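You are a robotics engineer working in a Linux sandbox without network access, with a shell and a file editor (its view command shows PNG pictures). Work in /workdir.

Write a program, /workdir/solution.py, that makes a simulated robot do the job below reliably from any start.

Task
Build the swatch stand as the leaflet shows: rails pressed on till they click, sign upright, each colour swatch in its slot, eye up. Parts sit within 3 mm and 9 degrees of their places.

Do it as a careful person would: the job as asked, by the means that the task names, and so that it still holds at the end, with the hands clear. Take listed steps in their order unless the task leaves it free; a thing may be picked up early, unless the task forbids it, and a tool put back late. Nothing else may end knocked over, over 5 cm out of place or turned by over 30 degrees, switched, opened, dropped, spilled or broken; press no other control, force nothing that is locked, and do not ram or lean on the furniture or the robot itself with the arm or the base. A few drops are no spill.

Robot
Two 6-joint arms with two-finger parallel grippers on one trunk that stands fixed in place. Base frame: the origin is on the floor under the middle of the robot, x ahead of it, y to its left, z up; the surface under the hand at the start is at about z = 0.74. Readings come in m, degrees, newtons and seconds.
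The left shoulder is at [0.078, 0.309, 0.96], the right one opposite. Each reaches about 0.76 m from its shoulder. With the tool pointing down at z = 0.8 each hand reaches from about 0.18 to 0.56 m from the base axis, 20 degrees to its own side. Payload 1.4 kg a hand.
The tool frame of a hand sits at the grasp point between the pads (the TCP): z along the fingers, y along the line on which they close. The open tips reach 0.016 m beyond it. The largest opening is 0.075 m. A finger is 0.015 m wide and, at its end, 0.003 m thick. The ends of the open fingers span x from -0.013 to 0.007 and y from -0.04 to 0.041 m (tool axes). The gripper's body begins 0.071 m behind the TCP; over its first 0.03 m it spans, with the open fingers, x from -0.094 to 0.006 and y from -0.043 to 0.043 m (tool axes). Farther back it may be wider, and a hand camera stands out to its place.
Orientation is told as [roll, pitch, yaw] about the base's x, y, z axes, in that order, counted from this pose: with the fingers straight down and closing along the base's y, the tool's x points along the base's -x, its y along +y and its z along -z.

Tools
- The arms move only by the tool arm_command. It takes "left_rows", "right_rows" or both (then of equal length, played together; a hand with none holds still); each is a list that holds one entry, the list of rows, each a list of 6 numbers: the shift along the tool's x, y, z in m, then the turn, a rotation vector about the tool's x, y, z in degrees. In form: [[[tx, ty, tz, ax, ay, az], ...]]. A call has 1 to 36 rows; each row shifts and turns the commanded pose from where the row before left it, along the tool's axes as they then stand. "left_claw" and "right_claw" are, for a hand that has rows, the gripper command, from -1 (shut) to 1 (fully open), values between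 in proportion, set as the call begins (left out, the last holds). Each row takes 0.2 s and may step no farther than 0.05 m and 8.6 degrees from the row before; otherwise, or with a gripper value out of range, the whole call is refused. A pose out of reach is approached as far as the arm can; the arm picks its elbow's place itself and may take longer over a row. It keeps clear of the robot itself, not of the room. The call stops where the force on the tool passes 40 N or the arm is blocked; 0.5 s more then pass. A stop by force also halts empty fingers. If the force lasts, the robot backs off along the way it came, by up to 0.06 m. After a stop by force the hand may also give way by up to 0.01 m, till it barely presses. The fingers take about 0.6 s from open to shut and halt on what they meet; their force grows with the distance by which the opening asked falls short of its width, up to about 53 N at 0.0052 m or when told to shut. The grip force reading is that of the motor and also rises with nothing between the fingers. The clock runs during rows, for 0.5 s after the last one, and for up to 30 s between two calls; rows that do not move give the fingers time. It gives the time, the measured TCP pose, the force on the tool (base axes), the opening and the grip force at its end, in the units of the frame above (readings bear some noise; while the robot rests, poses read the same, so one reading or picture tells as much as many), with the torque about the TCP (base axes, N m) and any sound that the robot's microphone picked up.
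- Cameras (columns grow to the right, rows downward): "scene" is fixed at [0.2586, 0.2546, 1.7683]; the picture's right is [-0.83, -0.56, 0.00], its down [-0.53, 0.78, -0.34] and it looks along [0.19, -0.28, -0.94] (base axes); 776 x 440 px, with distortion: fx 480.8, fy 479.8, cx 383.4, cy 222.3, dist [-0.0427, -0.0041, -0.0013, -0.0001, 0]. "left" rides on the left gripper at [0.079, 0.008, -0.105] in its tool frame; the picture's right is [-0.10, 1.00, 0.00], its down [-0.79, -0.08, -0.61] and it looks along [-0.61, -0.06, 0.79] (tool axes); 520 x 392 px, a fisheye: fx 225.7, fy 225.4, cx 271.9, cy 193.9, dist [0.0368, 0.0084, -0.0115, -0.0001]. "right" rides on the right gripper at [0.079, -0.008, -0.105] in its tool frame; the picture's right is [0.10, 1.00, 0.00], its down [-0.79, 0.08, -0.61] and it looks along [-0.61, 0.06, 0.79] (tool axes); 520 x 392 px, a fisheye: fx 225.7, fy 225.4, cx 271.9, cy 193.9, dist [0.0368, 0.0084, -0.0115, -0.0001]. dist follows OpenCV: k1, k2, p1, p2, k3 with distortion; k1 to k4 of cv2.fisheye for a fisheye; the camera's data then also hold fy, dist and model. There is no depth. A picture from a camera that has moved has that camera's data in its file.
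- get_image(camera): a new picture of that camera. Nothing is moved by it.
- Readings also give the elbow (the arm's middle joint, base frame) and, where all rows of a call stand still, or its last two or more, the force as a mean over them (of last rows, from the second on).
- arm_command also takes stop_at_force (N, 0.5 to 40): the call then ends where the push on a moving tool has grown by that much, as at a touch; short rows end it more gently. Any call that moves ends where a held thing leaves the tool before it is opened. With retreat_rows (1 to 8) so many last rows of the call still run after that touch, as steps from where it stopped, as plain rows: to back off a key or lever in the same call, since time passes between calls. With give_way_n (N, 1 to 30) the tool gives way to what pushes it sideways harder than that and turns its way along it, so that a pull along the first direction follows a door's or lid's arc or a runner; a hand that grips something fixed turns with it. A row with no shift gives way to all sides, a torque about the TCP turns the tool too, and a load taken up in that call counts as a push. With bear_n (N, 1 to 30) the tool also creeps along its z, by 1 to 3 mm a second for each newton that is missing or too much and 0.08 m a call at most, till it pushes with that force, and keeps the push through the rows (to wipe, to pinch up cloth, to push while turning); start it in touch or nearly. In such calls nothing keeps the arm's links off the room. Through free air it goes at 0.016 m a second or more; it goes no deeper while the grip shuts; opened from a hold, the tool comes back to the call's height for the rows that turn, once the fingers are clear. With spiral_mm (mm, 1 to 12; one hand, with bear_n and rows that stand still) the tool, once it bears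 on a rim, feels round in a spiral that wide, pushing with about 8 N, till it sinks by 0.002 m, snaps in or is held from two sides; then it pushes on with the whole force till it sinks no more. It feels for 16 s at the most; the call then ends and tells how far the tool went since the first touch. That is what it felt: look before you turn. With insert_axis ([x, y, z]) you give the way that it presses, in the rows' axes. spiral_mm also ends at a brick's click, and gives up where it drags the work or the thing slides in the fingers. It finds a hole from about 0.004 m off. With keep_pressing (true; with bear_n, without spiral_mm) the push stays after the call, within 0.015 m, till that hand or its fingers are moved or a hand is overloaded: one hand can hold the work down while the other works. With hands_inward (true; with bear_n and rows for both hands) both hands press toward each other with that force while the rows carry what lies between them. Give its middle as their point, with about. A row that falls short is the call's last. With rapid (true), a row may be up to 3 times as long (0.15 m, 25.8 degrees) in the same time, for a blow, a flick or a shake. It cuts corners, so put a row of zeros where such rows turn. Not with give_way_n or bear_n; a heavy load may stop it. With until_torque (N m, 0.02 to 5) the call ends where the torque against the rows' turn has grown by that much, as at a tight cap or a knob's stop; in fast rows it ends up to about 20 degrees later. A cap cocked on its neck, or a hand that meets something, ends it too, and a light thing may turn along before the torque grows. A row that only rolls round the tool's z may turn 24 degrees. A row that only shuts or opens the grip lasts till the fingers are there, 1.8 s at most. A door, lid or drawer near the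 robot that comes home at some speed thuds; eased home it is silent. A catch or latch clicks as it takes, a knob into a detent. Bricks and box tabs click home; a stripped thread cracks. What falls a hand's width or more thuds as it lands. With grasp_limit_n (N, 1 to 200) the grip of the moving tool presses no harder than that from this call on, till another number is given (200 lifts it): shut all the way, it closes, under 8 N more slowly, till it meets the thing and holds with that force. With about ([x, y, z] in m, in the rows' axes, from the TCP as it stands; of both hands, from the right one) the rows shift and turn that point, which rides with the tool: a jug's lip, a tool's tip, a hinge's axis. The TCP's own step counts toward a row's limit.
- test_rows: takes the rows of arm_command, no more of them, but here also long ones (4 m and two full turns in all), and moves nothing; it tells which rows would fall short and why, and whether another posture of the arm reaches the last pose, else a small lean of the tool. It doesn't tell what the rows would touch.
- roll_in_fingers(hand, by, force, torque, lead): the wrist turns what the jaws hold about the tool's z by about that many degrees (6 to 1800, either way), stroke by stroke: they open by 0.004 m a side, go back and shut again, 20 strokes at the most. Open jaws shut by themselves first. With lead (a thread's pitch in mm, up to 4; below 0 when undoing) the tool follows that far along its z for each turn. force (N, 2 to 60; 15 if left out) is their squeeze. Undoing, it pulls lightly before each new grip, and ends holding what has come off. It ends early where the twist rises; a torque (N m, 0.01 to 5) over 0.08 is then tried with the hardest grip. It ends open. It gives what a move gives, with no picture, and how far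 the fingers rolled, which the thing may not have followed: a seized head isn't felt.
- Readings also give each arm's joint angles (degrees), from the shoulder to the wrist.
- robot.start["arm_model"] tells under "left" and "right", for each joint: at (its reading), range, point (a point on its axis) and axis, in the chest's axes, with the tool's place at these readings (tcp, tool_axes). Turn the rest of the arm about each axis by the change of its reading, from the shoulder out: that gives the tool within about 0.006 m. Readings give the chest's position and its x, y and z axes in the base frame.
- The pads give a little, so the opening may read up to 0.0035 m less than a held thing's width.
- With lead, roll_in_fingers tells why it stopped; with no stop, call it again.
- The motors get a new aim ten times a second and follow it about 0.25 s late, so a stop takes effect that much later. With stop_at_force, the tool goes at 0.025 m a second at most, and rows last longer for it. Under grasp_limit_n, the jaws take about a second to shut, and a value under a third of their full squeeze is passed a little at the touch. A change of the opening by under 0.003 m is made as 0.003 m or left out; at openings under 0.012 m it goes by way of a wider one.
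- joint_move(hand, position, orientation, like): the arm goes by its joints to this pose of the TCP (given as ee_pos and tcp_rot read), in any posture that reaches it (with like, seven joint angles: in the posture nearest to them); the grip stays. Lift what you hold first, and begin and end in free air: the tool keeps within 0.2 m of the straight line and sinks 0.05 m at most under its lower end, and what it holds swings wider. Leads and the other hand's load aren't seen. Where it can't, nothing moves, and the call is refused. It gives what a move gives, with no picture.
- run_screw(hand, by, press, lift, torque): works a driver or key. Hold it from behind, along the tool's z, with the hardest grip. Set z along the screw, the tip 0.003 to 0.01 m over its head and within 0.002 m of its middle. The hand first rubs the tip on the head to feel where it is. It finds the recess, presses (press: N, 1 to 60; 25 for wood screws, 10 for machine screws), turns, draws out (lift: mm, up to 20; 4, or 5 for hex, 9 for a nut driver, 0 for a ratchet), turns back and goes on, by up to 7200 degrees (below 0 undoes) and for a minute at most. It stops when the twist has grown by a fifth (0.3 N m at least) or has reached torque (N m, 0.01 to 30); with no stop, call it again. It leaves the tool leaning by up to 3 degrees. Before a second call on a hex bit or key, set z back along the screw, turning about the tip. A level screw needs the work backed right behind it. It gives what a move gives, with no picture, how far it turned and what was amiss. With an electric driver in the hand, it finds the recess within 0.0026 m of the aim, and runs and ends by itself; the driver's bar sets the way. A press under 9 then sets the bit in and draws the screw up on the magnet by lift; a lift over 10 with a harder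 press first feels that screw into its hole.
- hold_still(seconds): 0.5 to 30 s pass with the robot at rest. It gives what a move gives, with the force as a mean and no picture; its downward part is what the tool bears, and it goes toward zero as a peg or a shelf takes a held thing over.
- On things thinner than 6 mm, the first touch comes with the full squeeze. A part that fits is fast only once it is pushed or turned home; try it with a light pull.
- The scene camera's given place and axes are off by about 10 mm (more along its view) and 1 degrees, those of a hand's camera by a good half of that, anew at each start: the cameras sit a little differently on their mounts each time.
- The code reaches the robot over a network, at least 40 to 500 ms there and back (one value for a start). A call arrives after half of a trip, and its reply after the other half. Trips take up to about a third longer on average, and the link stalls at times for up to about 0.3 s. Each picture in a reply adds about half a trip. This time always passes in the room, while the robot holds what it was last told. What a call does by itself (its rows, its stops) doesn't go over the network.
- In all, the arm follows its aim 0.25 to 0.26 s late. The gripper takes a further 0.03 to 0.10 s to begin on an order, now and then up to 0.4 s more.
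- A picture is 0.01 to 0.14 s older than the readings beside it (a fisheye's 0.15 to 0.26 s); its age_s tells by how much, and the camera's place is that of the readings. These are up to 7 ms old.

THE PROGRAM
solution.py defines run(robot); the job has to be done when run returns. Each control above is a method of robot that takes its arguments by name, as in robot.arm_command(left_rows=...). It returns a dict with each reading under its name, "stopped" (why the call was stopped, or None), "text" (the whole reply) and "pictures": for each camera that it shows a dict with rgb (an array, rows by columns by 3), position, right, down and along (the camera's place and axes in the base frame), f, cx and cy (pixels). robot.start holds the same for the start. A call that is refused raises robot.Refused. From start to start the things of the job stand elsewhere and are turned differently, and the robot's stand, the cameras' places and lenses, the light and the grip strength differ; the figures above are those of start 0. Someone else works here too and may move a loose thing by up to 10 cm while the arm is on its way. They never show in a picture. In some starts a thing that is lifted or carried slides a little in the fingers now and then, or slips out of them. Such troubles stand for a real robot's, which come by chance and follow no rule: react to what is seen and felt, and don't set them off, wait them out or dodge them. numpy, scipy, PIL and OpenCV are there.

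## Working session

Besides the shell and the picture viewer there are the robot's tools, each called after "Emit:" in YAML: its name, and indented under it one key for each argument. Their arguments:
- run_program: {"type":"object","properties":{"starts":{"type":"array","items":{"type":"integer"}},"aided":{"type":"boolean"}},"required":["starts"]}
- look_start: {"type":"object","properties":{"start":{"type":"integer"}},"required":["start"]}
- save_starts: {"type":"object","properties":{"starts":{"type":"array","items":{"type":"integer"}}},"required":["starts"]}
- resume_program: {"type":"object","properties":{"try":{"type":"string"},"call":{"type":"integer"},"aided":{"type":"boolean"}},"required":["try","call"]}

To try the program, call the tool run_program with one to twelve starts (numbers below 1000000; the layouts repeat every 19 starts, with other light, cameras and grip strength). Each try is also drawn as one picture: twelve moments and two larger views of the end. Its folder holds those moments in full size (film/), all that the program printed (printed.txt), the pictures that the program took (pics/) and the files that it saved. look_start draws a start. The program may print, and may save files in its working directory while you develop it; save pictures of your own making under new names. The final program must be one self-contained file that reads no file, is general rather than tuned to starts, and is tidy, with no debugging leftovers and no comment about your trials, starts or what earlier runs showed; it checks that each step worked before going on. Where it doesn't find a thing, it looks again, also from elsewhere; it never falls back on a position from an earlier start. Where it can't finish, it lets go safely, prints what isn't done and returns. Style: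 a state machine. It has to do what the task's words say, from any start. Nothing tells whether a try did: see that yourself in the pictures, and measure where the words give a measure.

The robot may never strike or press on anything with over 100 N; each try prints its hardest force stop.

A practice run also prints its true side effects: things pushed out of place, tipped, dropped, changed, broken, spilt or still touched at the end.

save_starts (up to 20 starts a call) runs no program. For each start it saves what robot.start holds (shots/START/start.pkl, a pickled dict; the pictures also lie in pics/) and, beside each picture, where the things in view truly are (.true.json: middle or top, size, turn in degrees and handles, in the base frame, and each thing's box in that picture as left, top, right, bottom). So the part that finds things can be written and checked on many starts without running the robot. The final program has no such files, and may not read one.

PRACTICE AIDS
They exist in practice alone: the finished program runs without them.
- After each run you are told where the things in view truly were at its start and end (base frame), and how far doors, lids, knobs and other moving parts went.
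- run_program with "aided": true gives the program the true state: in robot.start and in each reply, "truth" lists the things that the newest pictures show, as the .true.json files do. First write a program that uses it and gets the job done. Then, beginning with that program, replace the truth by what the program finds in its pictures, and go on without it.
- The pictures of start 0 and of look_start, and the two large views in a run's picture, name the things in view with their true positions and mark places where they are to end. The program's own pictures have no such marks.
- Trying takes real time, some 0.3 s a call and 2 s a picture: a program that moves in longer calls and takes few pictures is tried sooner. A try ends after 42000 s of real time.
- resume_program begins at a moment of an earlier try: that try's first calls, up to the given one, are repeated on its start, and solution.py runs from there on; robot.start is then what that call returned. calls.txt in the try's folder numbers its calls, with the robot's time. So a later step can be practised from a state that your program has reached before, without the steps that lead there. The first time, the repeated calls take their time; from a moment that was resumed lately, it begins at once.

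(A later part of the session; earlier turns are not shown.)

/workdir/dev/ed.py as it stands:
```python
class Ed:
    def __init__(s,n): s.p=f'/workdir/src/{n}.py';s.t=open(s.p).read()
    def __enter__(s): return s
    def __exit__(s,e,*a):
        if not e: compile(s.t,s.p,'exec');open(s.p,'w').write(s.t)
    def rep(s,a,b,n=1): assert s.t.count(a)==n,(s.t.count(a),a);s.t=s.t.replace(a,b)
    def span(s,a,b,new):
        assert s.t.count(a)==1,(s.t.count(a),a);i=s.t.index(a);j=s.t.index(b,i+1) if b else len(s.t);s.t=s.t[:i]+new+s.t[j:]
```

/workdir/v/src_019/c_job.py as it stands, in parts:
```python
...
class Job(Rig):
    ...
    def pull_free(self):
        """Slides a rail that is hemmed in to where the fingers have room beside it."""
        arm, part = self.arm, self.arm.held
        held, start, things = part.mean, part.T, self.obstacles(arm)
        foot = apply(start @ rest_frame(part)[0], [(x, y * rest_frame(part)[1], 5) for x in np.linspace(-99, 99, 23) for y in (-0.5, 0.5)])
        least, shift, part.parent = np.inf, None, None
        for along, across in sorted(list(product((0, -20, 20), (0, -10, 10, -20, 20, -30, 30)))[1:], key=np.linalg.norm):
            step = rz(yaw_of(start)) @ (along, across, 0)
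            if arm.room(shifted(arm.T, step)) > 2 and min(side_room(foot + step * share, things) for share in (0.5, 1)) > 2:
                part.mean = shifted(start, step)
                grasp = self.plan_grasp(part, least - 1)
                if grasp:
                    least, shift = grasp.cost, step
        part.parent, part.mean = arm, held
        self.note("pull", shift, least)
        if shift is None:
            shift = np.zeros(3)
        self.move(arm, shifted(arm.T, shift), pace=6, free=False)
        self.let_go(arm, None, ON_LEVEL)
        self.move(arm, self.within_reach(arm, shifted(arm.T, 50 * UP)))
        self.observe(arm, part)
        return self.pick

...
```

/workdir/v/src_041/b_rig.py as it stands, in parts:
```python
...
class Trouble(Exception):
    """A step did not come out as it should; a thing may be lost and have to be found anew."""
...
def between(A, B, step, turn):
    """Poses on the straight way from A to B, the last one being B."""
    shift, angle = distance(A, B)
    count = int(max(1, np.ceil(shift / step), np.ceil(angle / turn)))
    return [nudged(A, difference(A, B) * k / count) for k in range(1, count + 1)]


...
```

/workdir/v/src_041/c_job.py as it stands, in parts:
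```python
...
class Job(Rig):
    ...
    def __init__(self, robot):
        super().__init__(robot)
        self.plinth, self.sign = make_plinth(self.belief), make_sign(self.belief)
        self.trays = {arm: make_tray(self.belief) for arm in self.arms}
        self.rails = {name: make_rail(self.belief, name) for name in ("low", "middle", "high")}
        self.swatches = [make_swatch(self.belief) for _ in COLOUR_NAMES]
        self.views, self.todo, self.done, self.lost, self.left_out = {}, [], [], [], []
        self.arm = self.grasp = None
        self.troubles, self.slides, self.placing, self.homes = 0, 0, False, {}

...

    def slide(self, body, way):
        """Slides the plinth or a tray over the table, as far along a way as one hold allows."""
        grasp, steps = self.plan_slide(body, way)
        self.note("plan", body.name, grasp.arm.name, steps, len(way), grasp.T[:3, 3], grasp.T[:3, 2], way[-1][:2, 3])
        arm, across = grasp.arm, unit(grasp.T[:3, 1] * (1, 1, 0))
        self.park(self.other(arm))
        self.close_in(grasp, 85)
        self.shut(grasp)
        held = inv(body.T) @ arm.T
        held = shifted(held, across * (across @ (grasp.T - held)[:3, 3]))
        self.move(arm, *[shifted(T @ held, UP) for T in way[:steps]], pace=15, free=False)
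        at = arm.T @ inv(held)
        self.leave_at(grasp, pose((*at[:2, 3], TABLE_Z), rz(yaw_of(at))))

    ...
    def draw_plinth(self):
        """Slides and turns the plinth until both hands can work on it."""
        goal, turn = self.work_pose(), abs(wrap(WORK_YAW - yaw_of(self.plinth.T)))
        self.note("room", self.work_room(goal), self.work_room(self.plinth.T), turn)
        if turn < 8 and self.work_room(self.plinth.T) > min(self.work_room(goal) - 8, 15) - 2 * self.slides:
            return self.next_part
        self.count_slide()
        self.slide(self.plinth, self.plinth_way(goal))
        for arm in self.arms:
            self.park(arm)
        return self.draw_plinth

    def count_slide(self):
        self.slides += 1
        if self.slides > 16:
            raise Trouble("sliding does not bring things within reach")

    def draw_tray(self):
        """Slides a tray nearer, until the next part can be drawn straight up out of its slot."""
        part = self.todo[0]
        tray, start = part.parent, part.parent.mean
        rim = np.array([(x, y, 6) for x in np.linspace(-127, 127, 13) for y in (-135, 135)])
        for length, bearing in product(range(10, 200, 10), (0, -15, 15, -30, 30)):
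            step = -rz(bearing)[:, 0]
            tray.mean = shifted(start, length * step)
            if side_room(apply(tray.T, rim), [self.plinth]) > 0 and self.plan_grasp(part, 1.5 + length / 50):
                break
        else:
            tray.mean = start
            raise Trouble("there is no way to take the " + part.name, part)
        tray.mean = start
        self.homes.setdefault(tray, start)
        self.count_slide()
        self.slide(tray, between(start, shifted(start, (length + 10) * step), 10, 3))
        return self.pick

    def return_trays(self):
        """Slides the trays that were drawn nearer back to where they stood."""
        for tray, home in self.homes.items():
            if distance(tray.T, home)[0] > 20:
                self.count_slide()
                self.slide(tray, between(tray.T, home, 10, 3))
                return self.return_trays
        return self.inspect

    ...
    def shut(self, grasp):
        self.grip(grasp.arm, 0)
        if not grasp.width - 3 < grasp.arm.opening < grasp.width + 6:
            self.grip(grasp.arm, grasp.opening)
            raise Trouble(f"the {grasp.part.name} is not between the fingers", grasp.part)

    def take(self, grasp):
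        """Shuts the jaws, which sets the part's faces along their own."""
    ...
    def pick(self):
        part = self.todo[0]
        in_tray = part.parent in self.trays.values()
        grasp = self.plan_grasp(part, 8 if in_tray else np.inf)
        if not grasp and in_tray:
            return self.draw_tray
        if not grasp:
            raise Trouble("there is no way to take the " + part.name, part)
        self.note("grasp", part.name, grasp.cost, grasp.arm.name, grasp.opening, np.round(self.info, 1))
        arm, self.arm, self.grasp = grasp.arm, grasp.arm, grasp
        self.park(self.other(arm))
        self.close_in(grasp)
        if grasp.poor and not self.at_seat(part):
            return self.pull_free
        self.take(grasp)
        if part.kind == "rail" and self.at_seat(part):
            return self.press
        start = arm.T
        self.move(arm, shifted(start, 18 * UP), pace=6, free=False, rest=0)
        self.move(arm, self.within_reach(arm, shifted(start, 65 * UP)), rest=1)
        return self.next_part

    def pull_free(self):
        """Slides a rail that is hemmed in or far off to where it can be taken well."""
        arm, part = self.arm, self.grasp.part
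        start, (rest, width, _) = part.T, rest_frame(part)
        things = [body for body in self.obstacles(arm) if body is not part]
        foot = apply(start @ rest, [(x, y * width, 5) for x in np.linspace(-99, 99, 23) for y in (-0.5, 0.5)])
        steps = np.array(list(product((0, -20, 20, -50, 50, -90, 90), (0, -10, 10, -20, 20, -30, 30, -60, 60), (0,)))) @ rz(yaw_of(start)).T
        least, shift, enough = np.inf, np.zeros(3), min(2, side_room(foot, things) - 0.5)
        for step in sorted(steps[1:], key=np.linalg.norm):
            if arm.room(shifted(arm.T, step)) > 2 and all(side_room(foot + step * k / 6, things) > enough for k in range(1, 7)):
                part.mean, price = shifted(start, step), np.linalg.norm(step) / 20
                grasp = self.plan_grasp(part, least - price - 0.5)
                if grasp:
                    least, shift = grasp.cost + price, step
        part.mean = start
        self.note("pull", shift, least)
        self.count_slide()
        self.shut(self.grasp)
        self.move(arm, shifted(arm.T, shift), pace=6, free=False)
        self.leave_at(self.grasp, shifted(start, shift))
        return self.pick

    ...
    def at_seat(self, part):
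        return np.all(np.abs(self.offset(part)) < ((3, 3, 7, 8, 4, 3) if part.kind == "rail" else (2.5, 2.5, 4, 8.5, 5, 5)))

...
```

```bash
cd /workdir; cat src/b_rig.py
```

```text
from a_base import *

# ---------------------------------------------------------------- moving and looking

TIPS = np.array([3.0, 0.0, 14.0])
STILL = [0.0] * 6
DRAG = 0.15
EASE = np.array([1, 2, 3, 2, 1]) / 9
PUSHED = spread((1.5, 1.5, 0), (0, 0, 0.6))
STORED = spread(2, 0.5)


class Trouble(Exception):
    """A step did not come out as it should; a thing may be lost and have to be found anew."""

    def __init__(self, message, lost=None):
        super().__init__(message)
        self.lost = lost


def between(A, B, step, turn):
    """Poses on the straight way from A to B, the last one being B."""
    shift, angle = distance(A, B)
    count = int(max(1, np.ceil(shift / step), np.ceil(angle / turn)))
    return [nudged(A, difference(A, B) * k / count) for k in range(1, count + 1)]


def eased(poses):
    """The same way in steps that grow at its start and shrink at its end, so that the soft joints do not swing."""
    shares = np.cumsum(np.convolve(np.ones(len(poses) - 1), EASE))
    steps = np.minimum(shares.astype(int), len(poses) - 2)
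    return [nudged(poses[k], difference(poses[k], poses[k + 1]) * (share - k)) for k, share in zip(steps, shares)]


def row_between(A, B):
    step = inv(A) @ B
    return [*map(float, step[:3, 3] / 1000), *map(float, Rotation.from_matrix(step[:3, :3]).as_rotvec(degrees=True))]


def tips_at(position, yaw=0, lean=0, tilt=0):
    """The tool pose that puts the middle of the fingertips at a place."""
    return tool_pose(position, yaw, lean, tilt) @ pose(-TIPS)


def looking_at(target, yaw, lean=25, reach=200):
    """The tool pose whose camera sees a place well clear of the fingers."""
    return tool_pose(target, yaw, lean) @ pose((0.31 * reach - 79, 0, 105 - 0.95 * reach))


@cache
def gripper_points(opening):
    """Points on the fingers, the gripper's body and its camera, in the tool's axes."""
    points = []
    for z in np.r_[15, 12:-61:-4]:
        rear, front = np.interp(-z, (-15, 24, 60), (-1.5, -38, -72)), np.interp(-z, (-15, -12), (3, 7.4))
        thick = np.interp(-z, (-15, 14, 52, 60), (2.5, 7.6, 23.4, 26))
        points += [(x, side * (opening / 2 + y), z) for x in np.linspace(rear, front, int((front - rear) / 4) + 2)
                   for y in (0, thick) for side in (-1, 1)]
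    points += product(np.linspace(-94, 7, 9), np.linspace(-45, 45, 9), (-66,))
    points += product(np.linspace(55, 100, 4), (-25, 0, 25), (-85,))
    return np.array(points)


def clearance(points, bodies, level=TABLE_Z):
    """Least distance from the points to the table's level and to the boxes of the bodies (below 0: inside)."""
    least = points[:, 2].min() - level
    for body in bodies:
        local = apply(inv(body.T), points)
        near = (np.maximum(body.low.min(0)[:3] - local, local - body.high.max(0)[:3]) < 25).all(1)
        if near.any():
            out = body.outside(points[near])
            least = min(least, (np.linalg.norm(np.maximum(out, 0), axis=2) + np.minimum(out.max(2), 0)).min())
    return least


class Rig:
    """The robot's two arms and cameras, and the things that have been found so far."""

    def __init__(self, robot):
        self.robot, self.belief, self.scene, self.unseen = robot, Belief(), [], []
        self.arms = [Arm(name, self.belief, robot.start) for name in ("left", "right")]
        self.stations = [Frame(self.belief) for _ in range(6)]
        self.reply, self.clicks, self.hands_gap = robot.start, 0, 185

    def note(self, *words):
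        pass

    def other(self, arm):
        return self.arms[1 - self.arms.index(arm)]

    def play(self, arm, commands, opening=None, rest=3, **options):
        """Runs an arm through commanded poses. Returns whether it got to the last one."""
        if opening is not None:
            options[arm.name + "_claw"] = float(np.clip(opening / 37.5 - 1, -1, 1))
        poses = [arm.command]
        for T in commands:
            poses += between(poses[-1], T, 48, 8.4)
        poses += [poses[-1]] * rest
        for first in range(0, len(poses) - 1, 36):
            some = poses[first:first + 37]
            rows = [STILL if A is B else row_between(A, B) for A, B in zip(some, some[1:])]
            self.reply = self.robot.arm_command(**{arm.name + "_rows": [rows]}, **options)
            arrived = self.take_reply(arm, some)
            if not arrived:
                break
        if arm.held and opening is None and arm.opening < arm.grip_width / 2:
            part, arm.held = arm.held, None
            part.put(None, part.T, np.zeros(6))
            raise Trouble(f"the {part.name} slipped out of the fingers", part)
        if "meet the other arm" in self.reply["text"]:
            self.hands_gap += 15
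            raise Trouble("the arms are in each other's way")
        return arrived

    def take_reply(self, arm, poses):
        """Notes the readings, any click, and the pose that the arm is now commanded to."""
        for each in self.arms:
            each.read(self.reply)
        self.clicks += bool(re.search("heard:.*(snap|click)", self.reply["text"]))
        short = re.search(r"out of reach.*?row (\d+).*?short by ([\d.]+) m and ([\d.]+)", self.reply["text"])
        if self.reply["stopped"]:
            arm.command, arm.heading = arm.reading, np.zeros(6)
        elif short:
            A, B = poses[int(short[1]) - 1], poses[int(short[1])]
            shift, angle = distance(A, B)
            missing = (1000 * float(short[2]) + 5 * float(short[3])) / (shift + 5 * angle + 1e-6)
            arm.command, arm.astray = nudged(A, difference(A, B) * max(0, 1 - missing)), True
        else:
            arm.command = poses[-1]
        return not (self.reply["stopped"] or short)

    def move(self, arm, *targets, pace=30, free=True, load=0, **options):
        """Takes the true tool through the targets on straight lines, leading each joint by its friction.
        With a load (N), the held part bears down and is dragged along."""
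        poses, commands, start = [arm.T], [], arm.joints
        for T in targets:
            poses += between(poses[-1], T, pace, pace / 5)
        joints = start
        for before, T in zip(poses, poses[1:]):
            goal = arm.aim(T)
            arm.heading = np.where(np.abs(goal - joints) > 0.04, np.sign(goal - joints), arm.heading)
            lead = arm.heading * (arm.friction + BACKLASH) + arm.slack
            if load:
                lead += arm.wind_up(load * (DRAG * unit((T - before)[:3, 3] + 1e-9) - UP), arm.held.T[:3, 3])
            commands.append(arm.commanded(goal + lead))
            start, joints = joints, goal
        arrived = self.play(arm, eased([arm.command, *commands]), **options)
        if arrived and free and not load and not arm.astray:
            arm.learn_lag(arm.joints - start)
        return arrived

    def push(self, arm, forces):
        """Presses the fingertips straight down with each force (N) in turn."""
        commands = [arm.commanded(arm.joints + arm.wind_up(-force * UP, apply(arm.T, TIPS))) for force in forces]
        self.play(arm, [shifted(T, (max(0, 2 - frame_room(T)), 0, 0)) for T in commands])
        arm.heading = np.zeros(6)

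    def outline(self, arm, opening):
        """Points on a gripper and on what it holds, in the tool's axes."""
        load = [apply(arm.held.mean, arm.held.points[::6])] if arm.held else []
        return np.vstack([gripper_points(round(opening)), *load])

    def obstacles(self, arm):
        return [body for body in self.scene + self.unseen if body is not arm.held]

    def travel(self, arm, goal, opening=None):
        """Goes to a pose by the joints, as far over and in front of the things on the table as needed."""
        points, things, plans = self.outline(arm, max(opening or 0, arm.opening)), self.obstacles(arm), []
        start = arm.T
        enough = min(20, *(clearance(apply(T, points), things) - 2 for T in (start, goal)))
        for rise, back in sorted(product((0, 30, 60, 100), (0, 50, 100, 160)), key=sum):
            top = max(start[2, 3], goal[2, 3]) + rise
            stops = [shifted(T, (-np.clip(T[0, 3] - 380, 0, back), 0, top - T[2, 3])) for T in (start, goal)] if rise + back else []
            if any(arm.room(T) < 1 for T in stops):
                continue
            joints = [arm.inverse(T)[0] for T in (start, *stops, goal)]
            way = [arm.chain(q)[0] for a, b in zip(joints, joints[1:])
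                   for q in np.linspace(a, b, int(np.abs(b - a).max() / 4) + 2)[1:]][:-1] + [goal]
            plans.append((min(min(clearance(apply(T, points), things), 20 + frame_room(T)) for T in way), way))
            if plans[-1][0] >= enough:
                break
        self.move(arm, *max(plans, key=lambda plan: plan[0])[1], pace=45, opening=opening)
        if self.reply["stopped"] or distance(arm.T, goal)[0] > 40:
            raise Trouble("the arm was stopped on its way")
        if arm.astray:
            self.recommand(arm)

    def recommand(self, arm):
        """Gives an arm its commanded pose outright, which is only roughly known once a row has fallen short."""
        angles = Rotation.from_matrix(arm.command[:3, :3] @ TOOL_DOWN).as_euler("xyz", degrees=True)
        arm.astray = False
        self.reply = self.robot.joint_move(hand=arm.name, position=(arm.command[:3, 3] / 1000).tolist(),
                                           orientation=angles.tolist(), like=list(self.reply[arm.name + "_joint angles"]))
        self.take_reply(arm, [arm.command] * 2)

    def within_reach(self, arm, T):
        """The pose, drawn back toward the shoulder until it is well within reach."""
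        for _ in range(40):
            if min(arm.inverse(T)[1], arm.inverse(arm.chain(arm.aim(T))[0])[1]) >= 2 and arm.aim(T)[2] >= 40:
                break
            T = shifted(T, 4 * unit((arm.base - T[:3, 3]) * (1, 1, 0)))
        return T

    def watch(self, arm, target):
        """Brings a hand's camera to its own side of a place, out of the other hand's way."""
        T = tool_pose(target + (-80, 205 * arm.side, 85), -25 * arm.side, 25) @ pose((-79, 0, 105))
        gap = arm.side * (arm.chain(arm.aim(T))[0] - self.other(arm).reading)[1, 3]
        T = shifted(T, (0, arm.side * max(0, self.hands_gap - gap), 0))
        if distance(arm.T, T)[0] > 25 or arm.side * (T - arm.T)[1, 3] > 8:
            self.travel(arm, T, 0)

    def settle(self, arm, T, within=1.0, tries=3):
        """Repeats a move until the readings are at its goal."""
        for _ in range(tries):
            shift, angle = distance(arm.T, T)
            if shift < within and angle < within / 2:
                return
            self.move(arm, T)

    def grip(self, arm, opening, **options):
        self.play(arm, [], opening, rest=1, **options)

    def look(self, arm):
        """A picture taken once the arm has come to rest."""
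        for _ in range(3):
            time.sleep(0.3)
            picture = self.robot.get_image(camera=arm.name)["pictures"][arm.name]
            if distance(camera_pose(picture), arm.reading @ arm.mount)[0] < 2.5:
                break
            self.play(arm, [])
        view, other = View(arm, picture, self.scene), self.other(arm)
        if np.linalg.norm((other.T - arm.T)[:3, 3]) < 300:
            points = gripper_points(round(other.opening))
            _, y, z = points.T
            for piece in (z < -55, (z > -61) & (y <= 0), (z > -61) & (y >= 0)):
                view.hide(apply(other.T, points[piece]))
        view.take_tints([body for body in self.scene if body.kind == "swatch"], self.scene)
        return view

    def store(self, view, parent=None):
        """Keeps a picture usable after the hand has moved on, by giving its camera a frame of its own."""
        station = self.stations.pop(0)
        station.put(parent, inv(parent.T) @ view.camera.T if parent else view.camera.T, STORED)
        view.camera = station
        self.stations.append(station)
        return view

    def see(self, view, *bodies, need=0.4):
        """Fits bodies to a view. Returns the agreement, or 0 if it is less than needed."""
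        score = fit(view, bodies, lambda: Marks.on_bodies(view, bodies, self.scene), need)
        return score * (score >= need)

    def follow(self, view, bodies, sigmas, pivot=None):
        """Like see, but while the fit is poor allows for ever wider motions of the first body."""
        start, before, best, result = self.belief.save(), bodies[0].mean, 0.0, None
        for sigma in sigmas:
            bodies[0].loosen(sigma, pivot)
            score = self.see(view, *bodies)
            shift, angle = distance(before, bodies[0].mean)
            if score > max(best + 0.06, 0.35 + min(shift + angle, 30) / 80):
                best, result = score, self.belief.save()
            self.belief.restore(start)
            if best > 0.72:
                break
        self.belief.restore(result or start)
        return best

    def other_way_up(self, view, part, margin):
        """Turns the estimate of a part over if a rail's slots ask for that, or else if it explains more edges by a margin.
        Returns whether it did."""
        start, results = self.belief.save(), []
        agree = slots_agree(view, part, self.scene) if part.kind == "rail" else None
        for turned in (False, True) if agree is None else (not agree,):
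            if turned:
                part.turn_over()
            part.loosen(spread(1, 1))
            if self.see(view, part, need=0.5) or agree is not None:
                results.append((Marks.on_bodies(view, [part], self.scene).evidence() - margin * turned, turned, self.belief.save()))
            self.belief.restore(start)
        self.note("turn", agree, [r[:2] for r in results])
        _, turned, result = max(results, key=lambda result: result[0], default=(0, False, start))
        self.belief.restore(result)
        return turned

    def keep_track(self, view, bodies):
        """Fits something that stands free, with what sits in it, to a view. While the fit is poor, allows that it
        was pushed, that the arm is off (unless the other things then fit worse), and that it stands elsewhere.
        Raises Trouble if it does, or is not found."""
        body, start, before = bodies[0], self.belief.save(), bodies[0].T
        best, result = 0.0, None

        def others_evidence():
            return Marks.on_bodies(view, [other for other in self.scene if other not in bodies], self.scene).evidence()

        for doubt in (None, "pushed", "arm", "moved"):
            body.loosen(PUSHED * (doubt == "pushed"))
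            self.belief.loosen(view.arm.block[12:], 6 * PLAY_SIGMA * (doubt == "arm"))
            if doubt == "moved":
                poses = [pose(before[:3, 3], rz(turn) @ before[:3, :3]) for turn in range(-24, 25, 4)]
                hunt([view], body, self.scene, poses, grid(110, 110, 5, 5), 0.5)
            else:
                self.see(view, *bodies, need=0.05)
            marks = Marks.on_bodies(view, bodies, self.scene)
            evidence, fitted, others = marks.evidence(), self.belief.save(), doubt == "arm" and others_evidence()
            self.belief.restore(start)
            if doubt == "arm":
                evidence -= max(0, others_evidence() - others)
            if evidence > max(1.07 * best + 5, 0.12 * len(marks)):
                best, result = evidence, fitted
                self.note("track", doubt, evidence, len(marks)) if doubt else None
            if result and marks.score() > {None: 0.72, "pushed": 0.55}.get(doubt, 1):
                break
        if not result:
            raise Trouble(f"the {body.name} is not where it was", body)
        self.belief.restore(result)
        if np.any(np.greater(distance(before, body.T), (15, 6))):
            raise Trouble(f"the {body.name} has moved")
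```

```bash
cd /workdir; export PYTHONPATH=dev; python3 - <<'EOF'
from ed import Ed
with Ed('c_job') as e:
    e.rep('''self.troubles, self.slides, self.placing, self.homes = 0, 0, False, {}''','''self.troubles, self.slides, self.placing, self.homes = 0, Counter(), False, {}''')
    e.rep('''- 2 * self.slides:
            return self.next_part
        self.count_slide()
''','''- 2 * self.slides[self.plinth]:
            return self.next_part
''')
    e.rep('''    def count_slide(self):
        self.slides += 1
        if self.slides > 16:
            raise Trouble("sliding does not bring things within reach")

''','')
    e.rep('''    def slide(self, body, way):
        """Slides the plinth or a tray over the table, as far along a way as one hold allows."""
''','''    def count_slide(self, body):
        self.slides[body] += 1
        if self.slides[body] > 16:
            raise Trouble(f"sliding does not bring the {body.name} within reach")

    def slide(self, body, way):
        """Slides the plinth or a tray over the table, as far along a way as one hold allows."""
        self.count_slide(body)
''')
    e.rep('''        self.homes.setdefault(tray, start)
        self.count_slide()
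''','''        self.homes.setdefault(tray, start)
''')
    e.rep('''                self.count_slide()
                self.slide(tray, between(tray.T, home''','''                self.slide(tray, between(tray.T, home''')
    e.rep('''        if grasp.poor and not self.at_seat(part):
            return self.pull_free
        self.take(grasp)
        if part.kind''','''        return self.pull_free if grasp.poor and not self.at_seat(part) else self.lift

    def lift(self):
        arm, part = self.arm, self.grasp.part
        self.take(self.grasp)
        if part.kind''')
    e.rep('''rest=1)
        return self.next_part

    def pull_free(self):
        """Slides a rail that is hemmed in or far off to where it can be taken well."""
        arm, part = self.arm, self.grasp.part
''','''rest=1)
        return self.set_down if self.grasp.poor else self.next_part

    def pull_free(self):
        """Slides a rail that is hemmed in or far off to where it can be taken better. If no slide helps, it is lifted out."""
        arm, part = self.arm, self.grasp.part
        self.count_slide(part)
''')
    e.rep('''least, shift, enough = np.inf, np.zeros(3), min''','''least, shift, enough = self.grasp.cost - 2, None, min''')
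    e.rep('''        self.count_slide()
        self.shut(self.grasp)
''','''        if shift is None:
            return self.lift
        self.shut(self.grasp)
''')
EOF
head -30 src/a_base.py; grep -n "slides" src/*.py dev/*.py | head -20; grep -h "pull \|grasp .* rail" runs/03[789]_*/say.txt runs/041_*/say.txt | grep -B1 -A1 "pull " | head -120
```

```text
"""Builds the swatch stand: rails on the plinth, swatches in their slots, sign in the ridge.

Lengths are in mm and angles in degrees unless a name says otherwise. Both hand cameras feed one
Kalman filter that holds the poses of all parts and the errors of the arms; a state machine (Job)
picks, places and checks one part after the other.
"""
import re
import time
from copy import copy
from functools import cache
from itertools import product

import cv2
import numpy as np
from scipy.optimize import linear_sum_assignment
from scipy.spatial.transform import Rotation

# ---------------------------------------------------------------- geometry

UP = np.array([0.0, 0.0, 1.0])
TOOL_DOWN = np.diag([-1.0, 1.0, -1.0])
TABLE_Z = 740.0


def rx(angle):
    c, s = np.cos(np.radians(angle)), np.sin(np.radians(angle))
    return np.array([[1, 0, 0], [0, c, -s], [0, s, c]])


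def ry(angle):
src/c_job.py:81:        self.troubles, self.slides, self.placing, self.homes = 0, Counter(), False, {}
src/c_job.py:324:        self.slides[body] += 1
src/c_job.py:325:        if self.slides[body] > 16:
src/c_job.py:357:        if turn < 8 and self.work_room(self.plinth.T) > min(self.work_room(goal) - 8, 15) - 2 * self.slides[self.plinth]:
src/c_job.py:644:        """Dips one corner of the sign into the ridge, slides it to the slot's end and brings the other corner down."""
  # grasp low rail 49.34 left 38.0 [  0.    4.  180.    5.    8.    0.6]
  # pull [20.  -0.3  0. ] 1.69
  # grasp low rail 0.71 left 32.0 [  0.   13.  180.   20.    0.    2.5]
--
  # grasp low rail 31.71 left 32.0 [-88.   13.  180.  -10.    0.    0.5  20.5]
  # pull [ 19.7 -20.3   0. ] 2.96
  # grasp low rail 0.66 left 32.0 [  0.   13.  180.   20.    0.    2.8   4.9]
--
  # grasp middle rail 40.45 right 42.0 [55.   6.2  0.  20.   0.   1.8  1.8]
  # pull [  9.6 -20.2   0. ] 8.98
  # grasp middle rail 13.28 right 42.0 [ 85.   15.8   0.  -10.    2.    2.4  10.3]
--
  # grasp low rail 7.21 left 32.0 [-60.   13.  180.   20.    0.    2.6  22.4]
  # pull [-10.    0.7   0. ] 1.2
  # grasp low rail 0.68 left 32.0 [  0.   13.  180.   20.    0.    2.6  15.6]
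--
  # grasp low rail 32.02 left 32.0 [-88.   13.  180.  -10.    0.    0.5  20.4]
  # pull [ 19.7 -20.3   0. ] 2.94
  # grasp low rail 2.16 left 32.0 [  0.   13.  180.   20.    0.    2.5   3.8]
--
  # grasp middle rail 15.9 right 38.0 [ 88.   22.    0.    5.    8.    4.5 748.5]
  # pull [-30.   -0.2   0. ] 2.33
  # grasp middle rail 2.21 right 32.0 [  0.   22.    0.   20.    2.    2.7 752.2]
--
  # grasp high rail 28.45 left 58.0 [-55.   15.8   0.   20.    0.    2.2 742.2]
  # pull [ 0.2 10.   0. ] 30.03
  # grasp high rail 29.6 left 58.0 [-55.   14.2   0.   20.    0.    3.3 743.3]
  # pull [ -0.2 -10.    0. ] 30.23
  # grasp high rail 29.65 left 58.0 [-55.   14.2   0.   20.    0.    3.  743. ]
  # pull [  0.3 -10.    0. ] 30.23
  # grasp high rail 29.63 left 58.0 [-55.   14.2   0.   20.    0.    3.1 743.1]
  # pull [  0.5 -10.    0. ] 30.24
  # grasp high rail 29.62 left 58.0 [-55.   14.2   0.   20.    0.    3.2 743.2]
  # pull [  0.7 -10.    0. ] 30.25
  # grasp high rail 28.98 left 58.0 [-55.   15.8   0.   20.    0.    2.1 742.1]
  # pull [  0.8 -10.    0. ] 30.24
  # grasp high rail 28.18 left 58.0 [-55.   15.8   0.   20.    0.    2.4 742.4]
  # pull [  0.7 -10.    0. ] 30.24
  # grasp high rail 28.97 left 58.0 [-55.   15.8   0.   20.    0.    2.1 742.1]
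  # pull [  0.8 -10.    0. ] 30.21
  # grasp high rail 29.45 left 58.0 [-55.   15.8   0.   20.    0.    1.9 741.9]
  # pull [  0.6 -10.    0. ] 30.18
  # grasp high rail 30.76 left 58.0 [-55.   14.2   0.   20.    0.    2.  742. ]
  # pull [  0.5 -10.    0. ] 32.3
  # grasp high rail 33.89 left 58.0 [ 55.   12.6   0.   20.    2.    2.  742. ]
  # pull [  0.7 -10.    0. ] 34.92
  # grasp high rail 34.56 left 58.0 [ 55.   11.    0.   20.    0.    2.3 742.3]
  # pull [  0.5 -10.    0. ] 36.62
  # grasp high rail 36.28 left 58.0 [ 55.   11.    0.   20.    2.    2.1 742.1]
  # pull [  0.4 -10.    0. ] 38.23
  # grasp high rail 37.88 left 58.0 [ 55.    9.4   0.   20.    0.    2.9 742.9]
  # pull [  0.3 -10.    0. ] 38.43
  # grasp high rail 37.92 left 58.0 [ 55.    9.4   0.   20.    0.    2.7 742.7]
  # pull [  0.1 -10.    0. ] 38.47
  # grasp high rail 41.55 left 58.0 [-55.    9.4   0.   20.    6.    2.1 742.1]
  # pull [-0.2 10.   0. ] 42.29
  # grasp high rail 43.27 left 58.0 [-55.    7.8   0.   20.    0.    2.2 742.2]
  # pull [  0.2 -10.    0. ] 40.0
  # grasp high rail 44.14 left 58.0 [-55.    7.8   0.   20.    0.    2.  742. ]
  # pull [-0.2 10.   0. ] 43.5
  # grasp high rail 43.79 left 58.0 [-55.    7.8   0.   20.    0.    2.1 742.1]
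  # pull [  0.2 -10.    0. ] 40.11
  # grasp high rail 20.64 left 58.0 [ 55.    7.8   0.   20.    4.    2.1 742.1]
```

```bash
cd /workdir; export PYTHONPATH=dev; python3 - <<'EOF'
from ed import Ed
with Ed('a_base') as e:
    e.rep('''import time
from copy''','''import time
from collections import Counter
from copy''')
EOF
cat dev/devw.py; cat dev/drop.py; ls runs/041_start320 | head -80; grep -n "" runs/041_start320/say.txt | sed -n 1,110p | cut -c1-200
```

```text
"""development wrapper: logs calls, fits and checkpoints"""
import sys,os,time,pickle,json,traceback,glob
os.environ['OMP_NUM_THREADS']=os.environ['OPENBLAS_NUM_THREADS']='1'
sys.path[:0]=['/workdir/src','/workdir/dev']
import a_base,b_rig,c_job
from c_job import *
cv2.setNumThreads(1)
np.set_printoptions(precision=1,suppress=True,linewidth=220)
SKIP=0;N=[0];LAST=[None];JOB=[None];IM={}
def say(*a):
    with open('say.txt','a') as f: print(*[round(float(x),2) if isinstance(x,(float,np.floating)) else x for x in a],file=f)
class Proxy:
    def __init__(s,robot): s.robot=robot;s.start=robot.start;s.Refused=robot.Refused
    def __getattr__(s,name):
        def f(**kw):
            r=getattr(s.robot,name)(**kw);N[0]+=1;LAST[0]=r
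            rec={k:v for k,v in r.items() if k!='pictures'}
            if 'pictures' in r and r['pictures']:
                rec['pictures']={c:{**p,'rgb':cv2.imencode('.jpg',p['rgb'],[1,97,cv2.IMWRITE_JPEG_SAMPLING_FACTOR,cv2.IMWRITE_JPEG_SAMPLING_FACTOR_444])[1]} for c,p in r['pictures'].items()}
            with open('calls.pk','ab') as g: pickle.dump((N[0],name,kw,rec),g)
            return r
        return f
def overlay(view,marks,tag,q):
    n=getattr(view,'n',N[0])
    with open('marks.pk','ab') as g: pickle.dump((n,tag,q,marks.pixels.astype(np.float32),marks.agreement(marks.pixels).astype(np.float16) if len(marks) else []),g)
_fit=a_base.fit;_hunt=a_base.choose;depth=[0]
def fit(view,frames,mk,need,**k):
    rel=[inv(view.arm.T)@f.T for f in frames];R=view.arm.T[:3,:3]
    q=_fit(view,frames,mk,need,**k)
    if not depth[0]:
        for f,A in list(zip(frames,rel))[:1]:
            d=difference(A,inv(view.arm.T)@f.T);m=mk();say('   see',getattr(view,'n',N[0]),f.name+'+'*(len(frames)>1),q,'OK' if q>=need else 'FAIL',len(m),'d',R@d[:3],np.degrees(R@d[3:]))
        overlay(view,m,frames[0].name,q)
    return q
def hunt(views,body,scene,*a,**k):
    depth[0]+=1
    try: q=_hunt(views,body,scene,*a,**k)
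    finally: depth[0]-=1
    if q: say('   hunt',N[0],body.name,q,body.T[:3,3],yaw_of(body.T),'up',body.T[:3,2])
    if q:
        for v in views[:1] if len(views)==1 or body.holder else []: overlay(v,Marks.on_bodies(v,[body],list({*scene,body})),body.name,q)
    return q
for m in(a_base,b_rig,c_job): m.fit=fit;m.choose=hunt
Arm.astray=False;Job.hands_gap=185
class Dev(Job):
    def note(s,*a): say('  #',*a)
    def look(s,arm):
        v=super().look(arm);v.n=N[0];s.truth=LAST[0].get('truth');return v
    def play(s,arm,commands,opening=None,rest=3,**o):
        s.q0=arm.joints;ok=super().play(arm,commands,opening,rest,**o);r=s.reply
        ex=[l for l in r['text'].split('\n') if l.strip() and not any(l.startswith(k) for k in('time_s','left_','right_','chest','left joints','right joints'))]
        if not getattr(s,'inmove',0) or ex or not ok: say('  ',N[0],arm.name[0],'play',o or '',arm.T[:3,3],'F',r[arm.name+'_force'],'op',arm.opening,r['stopped'] or '',ex or '')
        return ok
    def move(s,arm,*T,**o):
        s.inmove=1;dr,fr=arm.droop.copy(),arm.friction.copy()
        for t in T:
            if arm.room(t)<0: say('   !! unreachable',t[:3,3],arm.inverse(t))
        ok=super().move(arm,*T,**o);s.inmove=0;d=difference(T[-1],arm.T)
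        with open('moves.pk','ab') as g: pickle.dump(dict(n=N[0],h=arm.name,q0=s.q0,q=arm.joints,goal=arm.aim(T[-1]),cmd=arm.inverse(arm.command)[0],head=arm.heading,droop=dr,fr=fr,ok=ok,o=o,held=bool(arm.held),mean=arm.mean),g)
        say('  ',N[0],arm.name[0],'to',T[-1][:3,3],'err',d[:3],np.degrees(d[3:]),'F',np.round(s.reply[arm.name+'_force']),'op',arm.opening)
        return ok
    def step(s,state):
        rb=s.robot;s.robot=None;rp=s.reply;s.reply={k:v for k,v in rp.items() if k!='pictures'}
        vw=s.views;s.views={}
        c=s.__class__;s.__class__=Dev;pickle.dump((s,state.__name__),open(f'ck_{N[0]:04d}_{state.__name__}.pk','wb'));s.robot=rb;s.__class__=c;s.views=vw
        say('==',N[0],state.__name__,'t',s.reply['time_s'],'cpu',time.process_time())
        if state.__name__=='back_off' and s.todo and SKIP and s.troubles>=SKIP and not any(a.held for a in s.arms) and s.todo[0].kind=='swatch':
            p=s.todo.pop(0);s.troubles=0;say('  # SKIP',p.name);s.lost=[t for t in s.lost if t is not p];s.scene.remove(p)
            if not s.todo: return s.finish
        return super().step(state)
def resume(robot):
    """the checkpoint whose clock matches robot.start, if any"""
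    if not os.path.exists('/workdir/dev/resume.txt'): return None
    for f in open('/workdir/dev/resume.txt').read().split():
        for g in glob.glob('/workdir/runs/'+f):
            s,name=pickle.load(open(g,'rb'))
            if robot.start.get('time_s',1)>0:
                B=Belief();s.plinth.bars=make_plinth(B).bars+[(b[0],198,22) for b in s.plinth.bars if b[-1]==22]
                for b in s.trays.values(): b.bars=make_tray(B).bars
                N[0]=int(os.path.basename(g).split('_')[1]);return s,name
def run(robot,cls=Dev,first=None):
    p=Proxy(robot);got=resume(robot)
    if got: s,name=got;s.__class__=cls;s.robot=p;state=getattr(s,first or name)
    else: s=cls(p);state=None
    try: s.run(state)
    except Exception: say(traceback.format_exc());print(traceback.format_exc()[-150:])
    for a in s.arms: say(a.name,'off',np.degrees(a.mean[:6]),'sag',np.degrees(a.mean[6:12]),'fr',a.friction,'mount',a.camera.mean[:3,3])
    say('end',N[0],'t',s.reply['time_s'],'cpu',time.process_time(),'plinth',s.plinth.T[:3,3],yaw_of(s.plinth.T))
"""practice of the recovery: lets parts go once each, at a random moment of their carry"""
from devw import *
import devw
KINDS=('rail',);STOP='swatch';ONLY=None
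class Drop(Dev):
    def step(s,state):
        s.state=state.__name__
        if s.todo and s.todo[0].kind==STOP and s.state=='next_part': s.todo=[];return s.finish
        if ONLY and s.state=='next_part':
            while s.todo and s.todo[0].kind!='rail' and not any(s.todo[0].name.startswith(o) for o in ONLY): s.todo.pop(0)
        return super().step(state)
    def play(s,arm,commands,opening=None,rest=3,**o):
        if not hasattr(s,'rng'): s.rng=np.random.default_rng(int(os.getcwd().split('start')[-1]));s.fuse={}
        part=arm.held
        if part and part.kind in KINDS and opening is None and s.state in('pick','hand_over','carry') and not s.other(arm).held:
            left=s.fuse.setdefault(part.name,int(s.rng.integers(3,42)))
            s.fuse[part.name]-=len(commands)
            if 0<left<=len(commands):
                super().play(arm,commands[:left],rest=0);say('  # DROP',part.name,s.state,part.T[:3,3])
                super().play(arm,commands[left:left+2],arm.grip_width+4,rest=1);super().play(arm,[],0,rest=3)
                return super().play(arm,[],rest=1)
        return super().play(arm,commands,opening,rest,**o)
    def locate(s,thing,place,views):
        rb,rp,c=s.robot,s.reply,s.__class__;s.robot=None;s.reply={};s.__class__=Job
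        for v in views: v.levels={0:v.levels[0]}
        pickle.dump((s,thing,place,views,getattr(s,'truth',None)),open(f'loc_{N[0]:04d}.pk','wb'));s.robot,s.reply,s.__class__=rb,rp,c
        return super().locate(thing,place,views)
def run(robot): devw.run(robot,Drop)
calls.pk
calls.txt
ck_0000_calibrate.pk
ck_0010_find_trays.pk
ck_0024_find_parts.pk
ck_0024_find_plinth.pk
ck_0024_read_leaflet.pk
ck_0030_draw_plinth.pk
ck_0030_search.pk
ck_0044_draw_plinth.pk
ck_0056_draw_plinth.pk
ck_0056_next_part.pk
ck_0056_pick.pk
ck_0067_carry.pk
ck_0067_next_part.pk
ck_0071_back_off.pk
ck_0073_search.pk
ck_0080_draw_plinth.pk
ck_0080_next_part.pk
ck_0080_pick.pk
ck_0093_carry.pk
ck_0093_next_part.pk
ck_0098_insert.pk
ck_0101_feel.pk
ck_0101_press.pk
ck_0102_release.pk
ck_0105_check.pk
ck_0105_next_part.pk
ck_0105_pick.pk
ck_0117_carry.pk
ck_0117_next_part.pk
ck_0121_back_off.pk
ck_0123_search.pk
ck_0130_draw_plinth.pk
ck_0130_next_part.pk
ck_0130_pick.pk
ck_0142_carry.pk
ck_0142_next_part.pk
ck_0147_insert.pk
ck_0150_feel.pk
ck_0150_press.pk
ck_0151_release.pk
ck_0154_check.pk
ck_0154_next_part.pk
ck_0154_pick.pk
ck_0166_carry.pk
ck_0166_next_part.pk
ck_0170_back_off.pk
ck_0172_search.pk
ck_0179_draw_plinth.pk
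ck_0179_next_part.pk
ck_0179_read_part.pk
ck_0182_pick.pk
ck_0188_pull_free.pk
ck_0193_pick.pk
ck_0199_pull_free.pk
ck_0204_pick.pk
ck_0211_pull_free.pk
ck_0216_pick.pk
ck_0223_pull_free.pk
ck_0228_pick.pk
ck_0234_pull_free.pk
ck_0239_pick.pk
ck_0246_pull_free.pk
ck_0251_pick.pk
ck_0257_pull_free.pk
ck_0262_pick.pk
ck_0270_pull_free.pk
ck_0275_pick.pk
ck_0283_pull_free.pk
ck_0288_pick.pk
ck_0296_pull_free.pk
ck_0301_pick.pk
ck_0310_pull_free.pk
ck_0315_pick.pk
ck_0323_pull_free.pk
ck_0328_pick.pk
ck_0336_pull_free.pk
ck_0341_pick.pk
ck_0350_pull_free.pk
1:== 0 calibrate t 0.0 cpu 0.23
2:   1 l to [310. 330. 900.] err [ 0.2 -0.7  0.7] [-0.1 -0.   0.1] F [1. 0. 2.] op 75.0
3:   2 l play  [310.2 329.3 900.7] F [-0.1, 0.8, 1.3] op 75.0  
4:   see 3 left 0.66 OK 128 d [0. 0. 0.] [0. 0. 0.]
5:   4 l play  [310.7 328.6 899.4] F [-0.6, 0.4, 0.4] op 30.2  
6:   see 5 left 0.58 OK 128 d [0. 0. 0.] [0. 0. 0.]
7:   6 r to [ 310. -330.  900.] err [0.4 3.3 0.3] [ 0.3 -0.1  0. ] F [-1.  0.  1.] op 75.0
8:   7 r play  [ 310.7 -326.4  899.9] F [-0.1, -0.8, 0.3] op 75.0  
9:   see 8 right 0.75 OK 128 d [0. 0. 0.] [0. 0. 0.]
10:   9 r play  [ 310.9 -326.6  898.6] F [-0.1, 0.6, 0.1] op 30.3  
11:   see 10 right 0.67 OK 128 d [0. 0. 0.] [0. 0. 0.]
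12:== 10 find_trays t 14.5 cpu 0.39
13:   11 l to [430. 300. 970.] err [ 0.5  0.8 -0.5] [0.3 0.2 0.2] F [-2. -0. -1.] op 74.4
14:   hunt 12 tray 1.35 [587.8 357.6 740. ] 2.89 up [ 0. -0.  1.]
15:  # ['grey ', 'blue ', 'purpl', 'yello', 'teal ', 'orang'] [[94.0, 91.0, 84.0], [45.0, 64.0, 115.0], [71.0, 45.0, 92.0], [151.0, 115.0, 23.0], [39.0, 98.0, 92.0], [142.0, 67.0, 25.0]]
16:   see 12 tray+ 0.89 OK 646 d [-0.  -0.1  0. ] [0.1 0.1 0. ]
17:   13 l to [543.2 363.3 890.1] err [-0.6  1.2 -0.5] [0.1 0.1 0.1] F [ 0. -0. -0.] op 74.4
18:   see 14 tray+ 0.85 OK 581 d [ 1.6 -0.9  1.8] [0.4 0.2 0.1]
19:   15 l to [548.4 340.3 890.1] err [-1.7 -2.3 -0.1] [-0.2  0.4 -0.4] F [ 0.  1. -1.] op 74.4
20:   see 16 tray+ 0.61 OK 478 d [2.4 1.  0.3] [-0.  -0.3 -0. ]
21:  # ['grey ', 'blue ', 'purpl', 'yello', 'teal ', 'orang'] [[97.0, 93.0, 86.0], [46.0, 65.0, 116.0], [82.0, 51.0, 105.0], [159.0, 123.0, 24.0], [39.0, 99.0, 92.0], [152.0, 72.0, 27.0]]
22:   17 l to [330. 340. 930.] err [ 2.5  1.4 -0.5] [ 0.3 -0.4  0.3] F [ 2.  1. -0.] op 74.4
23:   18 r to [ 430. -300.  970.] err [-1.8 -3.5 -1.2] [-0.5  0.4  0. ] F [-3.  0. -2.] op 75.0
24:   hunt 19 tray 1.21 [ 569.5 -246.4  740. ] 2.91 up [0. 0. 1.]
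25:  # ['grey ', 'blue ', 'purpl', 'yello', 'teal ', 'orang', 'red s', 'brown', 'green', 'black', 'white', 'pink '] [[115.0, 36.0, 28.0], [90.0, 61.0, 42.0], [43.0, 92.0, 50.0], [41.0, 37.0, 33.0], [1
26:   see 19 tray+ 0.9 OK 611 d [-0.1  0.1  0.2] [-0.4  0.  -0.2]
27:   20 r to [ 524.7 -235.5  890. ] err [ 0.9  1.3 -0. ] [0.3 0.  0.3] F [1. 1. 0.] op 75.0
28:   see 21 tray+ 0.88 OK 520 d [5.9 1.5 5.4] [-0.   0.1 -0.1]
29:   22 r to [ 535.8 -252.8  890. ] err [ 1.  -1.6 -0.5] [-0.1 -0.2 -0.2] F [ 1. -0.  0.] op 75.0
30:   see 23 tray+ 0.76 OK 483 d [-0.6  1.8 -0.7] [-0.2  0.1 -0. ]
31:  # ['grey ', 'blue ', 'purpl', 'yello', 'teal ', 'orang', 'red s', 'brown', 'green', 'black', 'white', 'pink '] [[146.0, 45.0, 34.0], [106.0, 72.0, 48.0], [46.0, 101.0, 54.0], [47.0, 43.0, 38.0], 
32:   24 r to [ 330. -340.  930.] err [ 1.4 -0.4 -0.7] [ 0.1 -0.  -0.3] F [ 1. -1.  1.] op 75.0
33:== 24 find_parts t 63.8 cpu 3.74
34:  # sign [np.float64(0.13981969095766544), np.float64(2.0180553579985414)]
35:   hunt 24 low rail 0.84 [625.9 353.9 744. ] -87.48 up [-0.  0.  1.]
36:   hunt 24 low rail 0.6 [620.6 351.3 755.2] -87.09 up [ 1.   0.1 -0. ]
37:   hunt 24 low rail 0.55 [634.8 351.9 755.3] -87.22 up [-1. -0.  0.]
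38:   hunt 24 low rail 0.68 [ 612.1 -241.5  744.7] -88.13 up [-0. -0.  1.]
39:   hunt 24 low rail 0.56 [ 618.6 -239.5  755.1] -87.9 up [ 1.  0. -0.]
40:   hunt 24 low rail 0.49 [ 636.8 -239.6  755. ] -88.12 up [-1. -0.  0.]
41:   hunt 24 middle rail 0.58 [682.  356.9 744.5] -87.65 up [-0. -0.  1.]
42:   hunt 24 middle rail 0.55 [735.7 353.6 754.6] -87.38 up [ 1.  0. -0.]
43:   hunt 24 middle rail 0.39 [650.2 355.1 754.6] -87.43 up [-1. -0. -0.]
44:   hunt 24 middle rail 0.9 [ 613.9 -238.5  744. ] -88.42 up [-0.  0.  1.]
45:   hunt 24 middle rail 0.58 [ 603.9 -239.5  754.7] -88.05 up [ 1.  0. -0.]
46:   hunt 24 middle rail 0.49 [ 635.9 -238.5  754.7] -88.06 up [-1. -0. -0.]
47:   hunt 24 high rail 0.83 [687.4 356.9 743.9] -87.44 up [-0. -0.  1.]
48:   hunt 24 high rail 0.44 [675.5 354.6 755. ] -87.66 up [ 1.  0. -0.]
49:   hunt 24 high rail 0.38 [666.5 354.6 754.6] -87.51 up [-1. -0. -0.]
50:   hunt 24 high rail 0.54 [ 615.3 -240.5  743.5] -88.19 up [ 0. -0.  1.]
51:   hunt 24 high rail 0.45 [ 600.8 -239.9  755.6] -87.62 up [1. 0. 0.]
52:   hunt 24 high rail 0.39 [ 646.7 -239.3  755.5] -87.84 up [-1. -0.  0.]
53:  # [(476, 'l', [626.0, 354.0, 744.0]), (179, 'l', [621.0, 351.0, 755.0]), (173, 'l', [635.0, 352.0, 755.0]), (392, 'l', [612.0, -241.0, 745.0]), (150, 'l', [619.0, -240.0, 755.0]), (147, 'l', [637
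54:   hunt 24 middle rail 0.9 [ 613.9 -238.7  744. ] -88.43 up [-0.  0.  1.]
55:   hunt 24 low rail 0.84 [625.9 354.4 744. ] -87.44 up [-0.  0.  1.]
56:   hunt 24 high rail 0.83 [686.8 356.8 743.7] -87.42 up [-0. -0.  1.]
57:== 24 read_leaflet t 63.8 cpu 39.62
58:== 24 find_plinth t 63.8 cpu 39.62
59:   25 l to [460.  126.1 950. ] err [ 2.  -2.5  2. ] [-0.1 -0.6 -0.4] F [-2.  1. -0.] op 74.4
60:   see 26 tray+ 0.89 OK 198 d [ 1.3 -1.2 -0.3] [-0.1 -0.1  0.2]
61:   hunt 26 plinth 0.8 [576.4  47.1 740. ] -131.16 up [ 0. -0.  1.]
62:   27 l to [330. 340. 930.] err [-1.8 -1.1  0.3] [-0.6  0.5  0.2] F [-0. -1.  0.] op 74.4
63:   28 r to [460.  -14.5 950. ] err [-2.4 -1.9  2.1] [-0.1 -0.   0.1] F [-2. -1. -2.] op 75.0
64:   see 29 tray+ 0.86 OK 401 d [3.8 2.8 2. ] [ 0.3 -0.6 -0.2]
65:   see 29 plinth 0.91 OK 360 d [-11.4  14.2   1.3] [0.2 0.  0.7]
66:   30 r to [ 330. -340.  930.] err [ 5.8 -2.   0.3] [-0.1 -1.3 -0.2] F [1. 1. 1.] op 75.0
67:== 30 search t 115.6 cpu 42.13
68:== 30 draw_plinth t 115.6 cpu 42.13
69:  # room 22.15 -142.34 48.25
70:  # plan plinth right 28 37 [40.6 78.5 29.7] [-0.6  0.  -0.8] [355.  -5.]
71:   31 r to [602.2 -37.3 854.5] err [-1.6  2.6  2.3] [-0.1 -0.1  0.2] F [-2. -1.  0.] op 40.0
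72:   see 32 plinth 0.79 OK 585 d [1.3 3.7 2.3] [ 0.4 -0.  -0.1]
73:   33 r to [606.8 -33.7 794.5] err [-2.1  1.6 -1.7] [ 0.1  0.5 -0.1] F [-4. -2. -0.] op 40.0
74:   see 34 plinth 0.68 OK 531 d [0.5 1.6 1.3] [ 0.1 -0.1 -0.1]
75:   see 34 plinth 0.68 OK 530 d [0.5 1.8 1.2] [ 0.1 -0.  -0.1]
76:   35 r to [607.  -33.4 794.5] err [2.7 1.  3. ] [ 0.2 -0.7 -0.1] F [ 1.  1. -1.] op 40.0
77:   36 r to [606.9 -33.3 769.5] err [-0.5  0.8 -0.1] [0.2 0.3 0.3] F [-4. -1.  1.] op 40.0
78:   see 37 plinth 0.64 OK 386 d [-0.3  1.6  1.2] [ 0.2  0.  -0. ]
79:   see 37 plinth 0.64 OK 388 d [-0.2  1.8  1.1] [ 0.1 -0.  -0.1]
80:   38 r play  [607.4 -33.8 769.2] F [-3.0, -1.7, 1.3] op 17.8  
81:   40 r to [345.3 -37.9 770.3] err [0.8 3.  3.6] [ 0.3 -0.6  1.5] F [ 1. -0. -2.] op 17.8
82:   41 r play  [345.7 -33.4 774.1] F [0.8, -1.1, -0.4] op 39.8  
83:   42 r to [345.7 -33.4 834.1] err [-0.8 -1.1  0.7] [ 0.   0.  -0.3] F [-0.  0. -0.] op 39.8
84:   see 43 plinth 0.72 OK 574 d [1.9 0.6 5.6] [0.7 0.1 1.2]
85:   44 r to [ 330. -340.  930.] err [0.9 1.2 1.2] [ 0.2 -0.9 -0.1] F [ 0. -0. -0.] op 39.8
86:== 44 draw_plinth t 156.2 cpu 44.44
87:  # room 22.13 -3.72 16.97
88:  # plan plinth left 11 11 [ 2.  78.5 30.7] [-0.3  0.  -0.9] [355.  -5.]
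89:   45 l to [385.4 -28.8 856.2] err [ 2.9 -0.6  0.5] [-0.8 -0.3  0.1] F [-1.  1.  1.] op 40.4
90:   see 46 plinth 0.91 OK 414 d [-0.4 -6.4  1.6] [-0.7  0.1 -0. ]
91:   47 l to [384.5 -30.9 796.4] err [-1.4 -2.8  1.5] [-0.3  0.1 -0. ] F [0. 0. 1.] op 40.4
92:   see 48 plinth 0.75 OK 398 d [ 0.3 -3.4  1.3] [-0.6  0.1  0.1]
93:   49 l to [384.5 -31.8 771.5] err [ 0.  -0.7  2.4] [-0.2 -0.2  0.3] F [-0.  1.  1.] op 40.4
94:   see 50 plinth 0.71 OK 339 d [ 0.4 -1.5  0.8] [-0.3 -0.1  0.1]
95:   see 50 plinth 0.7 OK 338 d [ 0.4 -1.5  0.7] [-0.3 -0.1  0.1]
96:   51 l play  [384.6 -32.2 772.6] F [-0.6, -0.2, 1.3] op 17.7  
97:   52 l to [353.1 -83.5 772.8] err [4.2 9.9 1.5] [ 1.6 -0.   1.2] F [-2.  5.  0.] op 17.8
98:   53 l play  [356.1 -81.1 774.6] F [-2.3, 4.1, 0.5] op 39.8  
99:   54 l to [356.1 -81.1 834.6] err [ 1.2  0.2 -1.7] [ 0.4 -0.2  0.1] F [ 0.  0. -1.] op 39.8
100:   see 55 plinth 0.86 OK 387 d [1.9 1.8 0.2] [ 0.  -0.1  0.1]
101:   56 l to [330. 340. 930.] err [ 0.5  0.6 -0.2] [ 0.3 -0.1 -0.3] F [1. 0. 0.] op 39.8
102:== 56 draw_plinth t 189.4 cpu 46.29
103:  # room 21.78 20.81 1.21
104:== 56 next_part t 189.4 cpu 46.71
105:== 56 pick t 189.4 cpu 46.71
106:  # grasp low rail 16.12 left 32.0 [  0.    8.  180.   20.  -10.    2.2  12.6]
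107:   57 l to [609.6 350.  823.2] err [-2.  -1.3  1.8] [-0.3  0.1 -0.1] F [-2.  0.  0.] op 31.8
108:   see 58 tray+ 0.87 OK 562 d [ 0.2  0.3 -0.1] [0.4 0.  0.1]
109:   see 58 low rail 0.85 OK 348 d [ 0.7 -0.1 -0. ] [-0.  -0.  -0.2]
110:   59 l to [620.9 350.2 788.7] err [1.6 0.1 1.1] [-0.  -0.1  0.2] F [-2.  0.  1.] op 31.8
```

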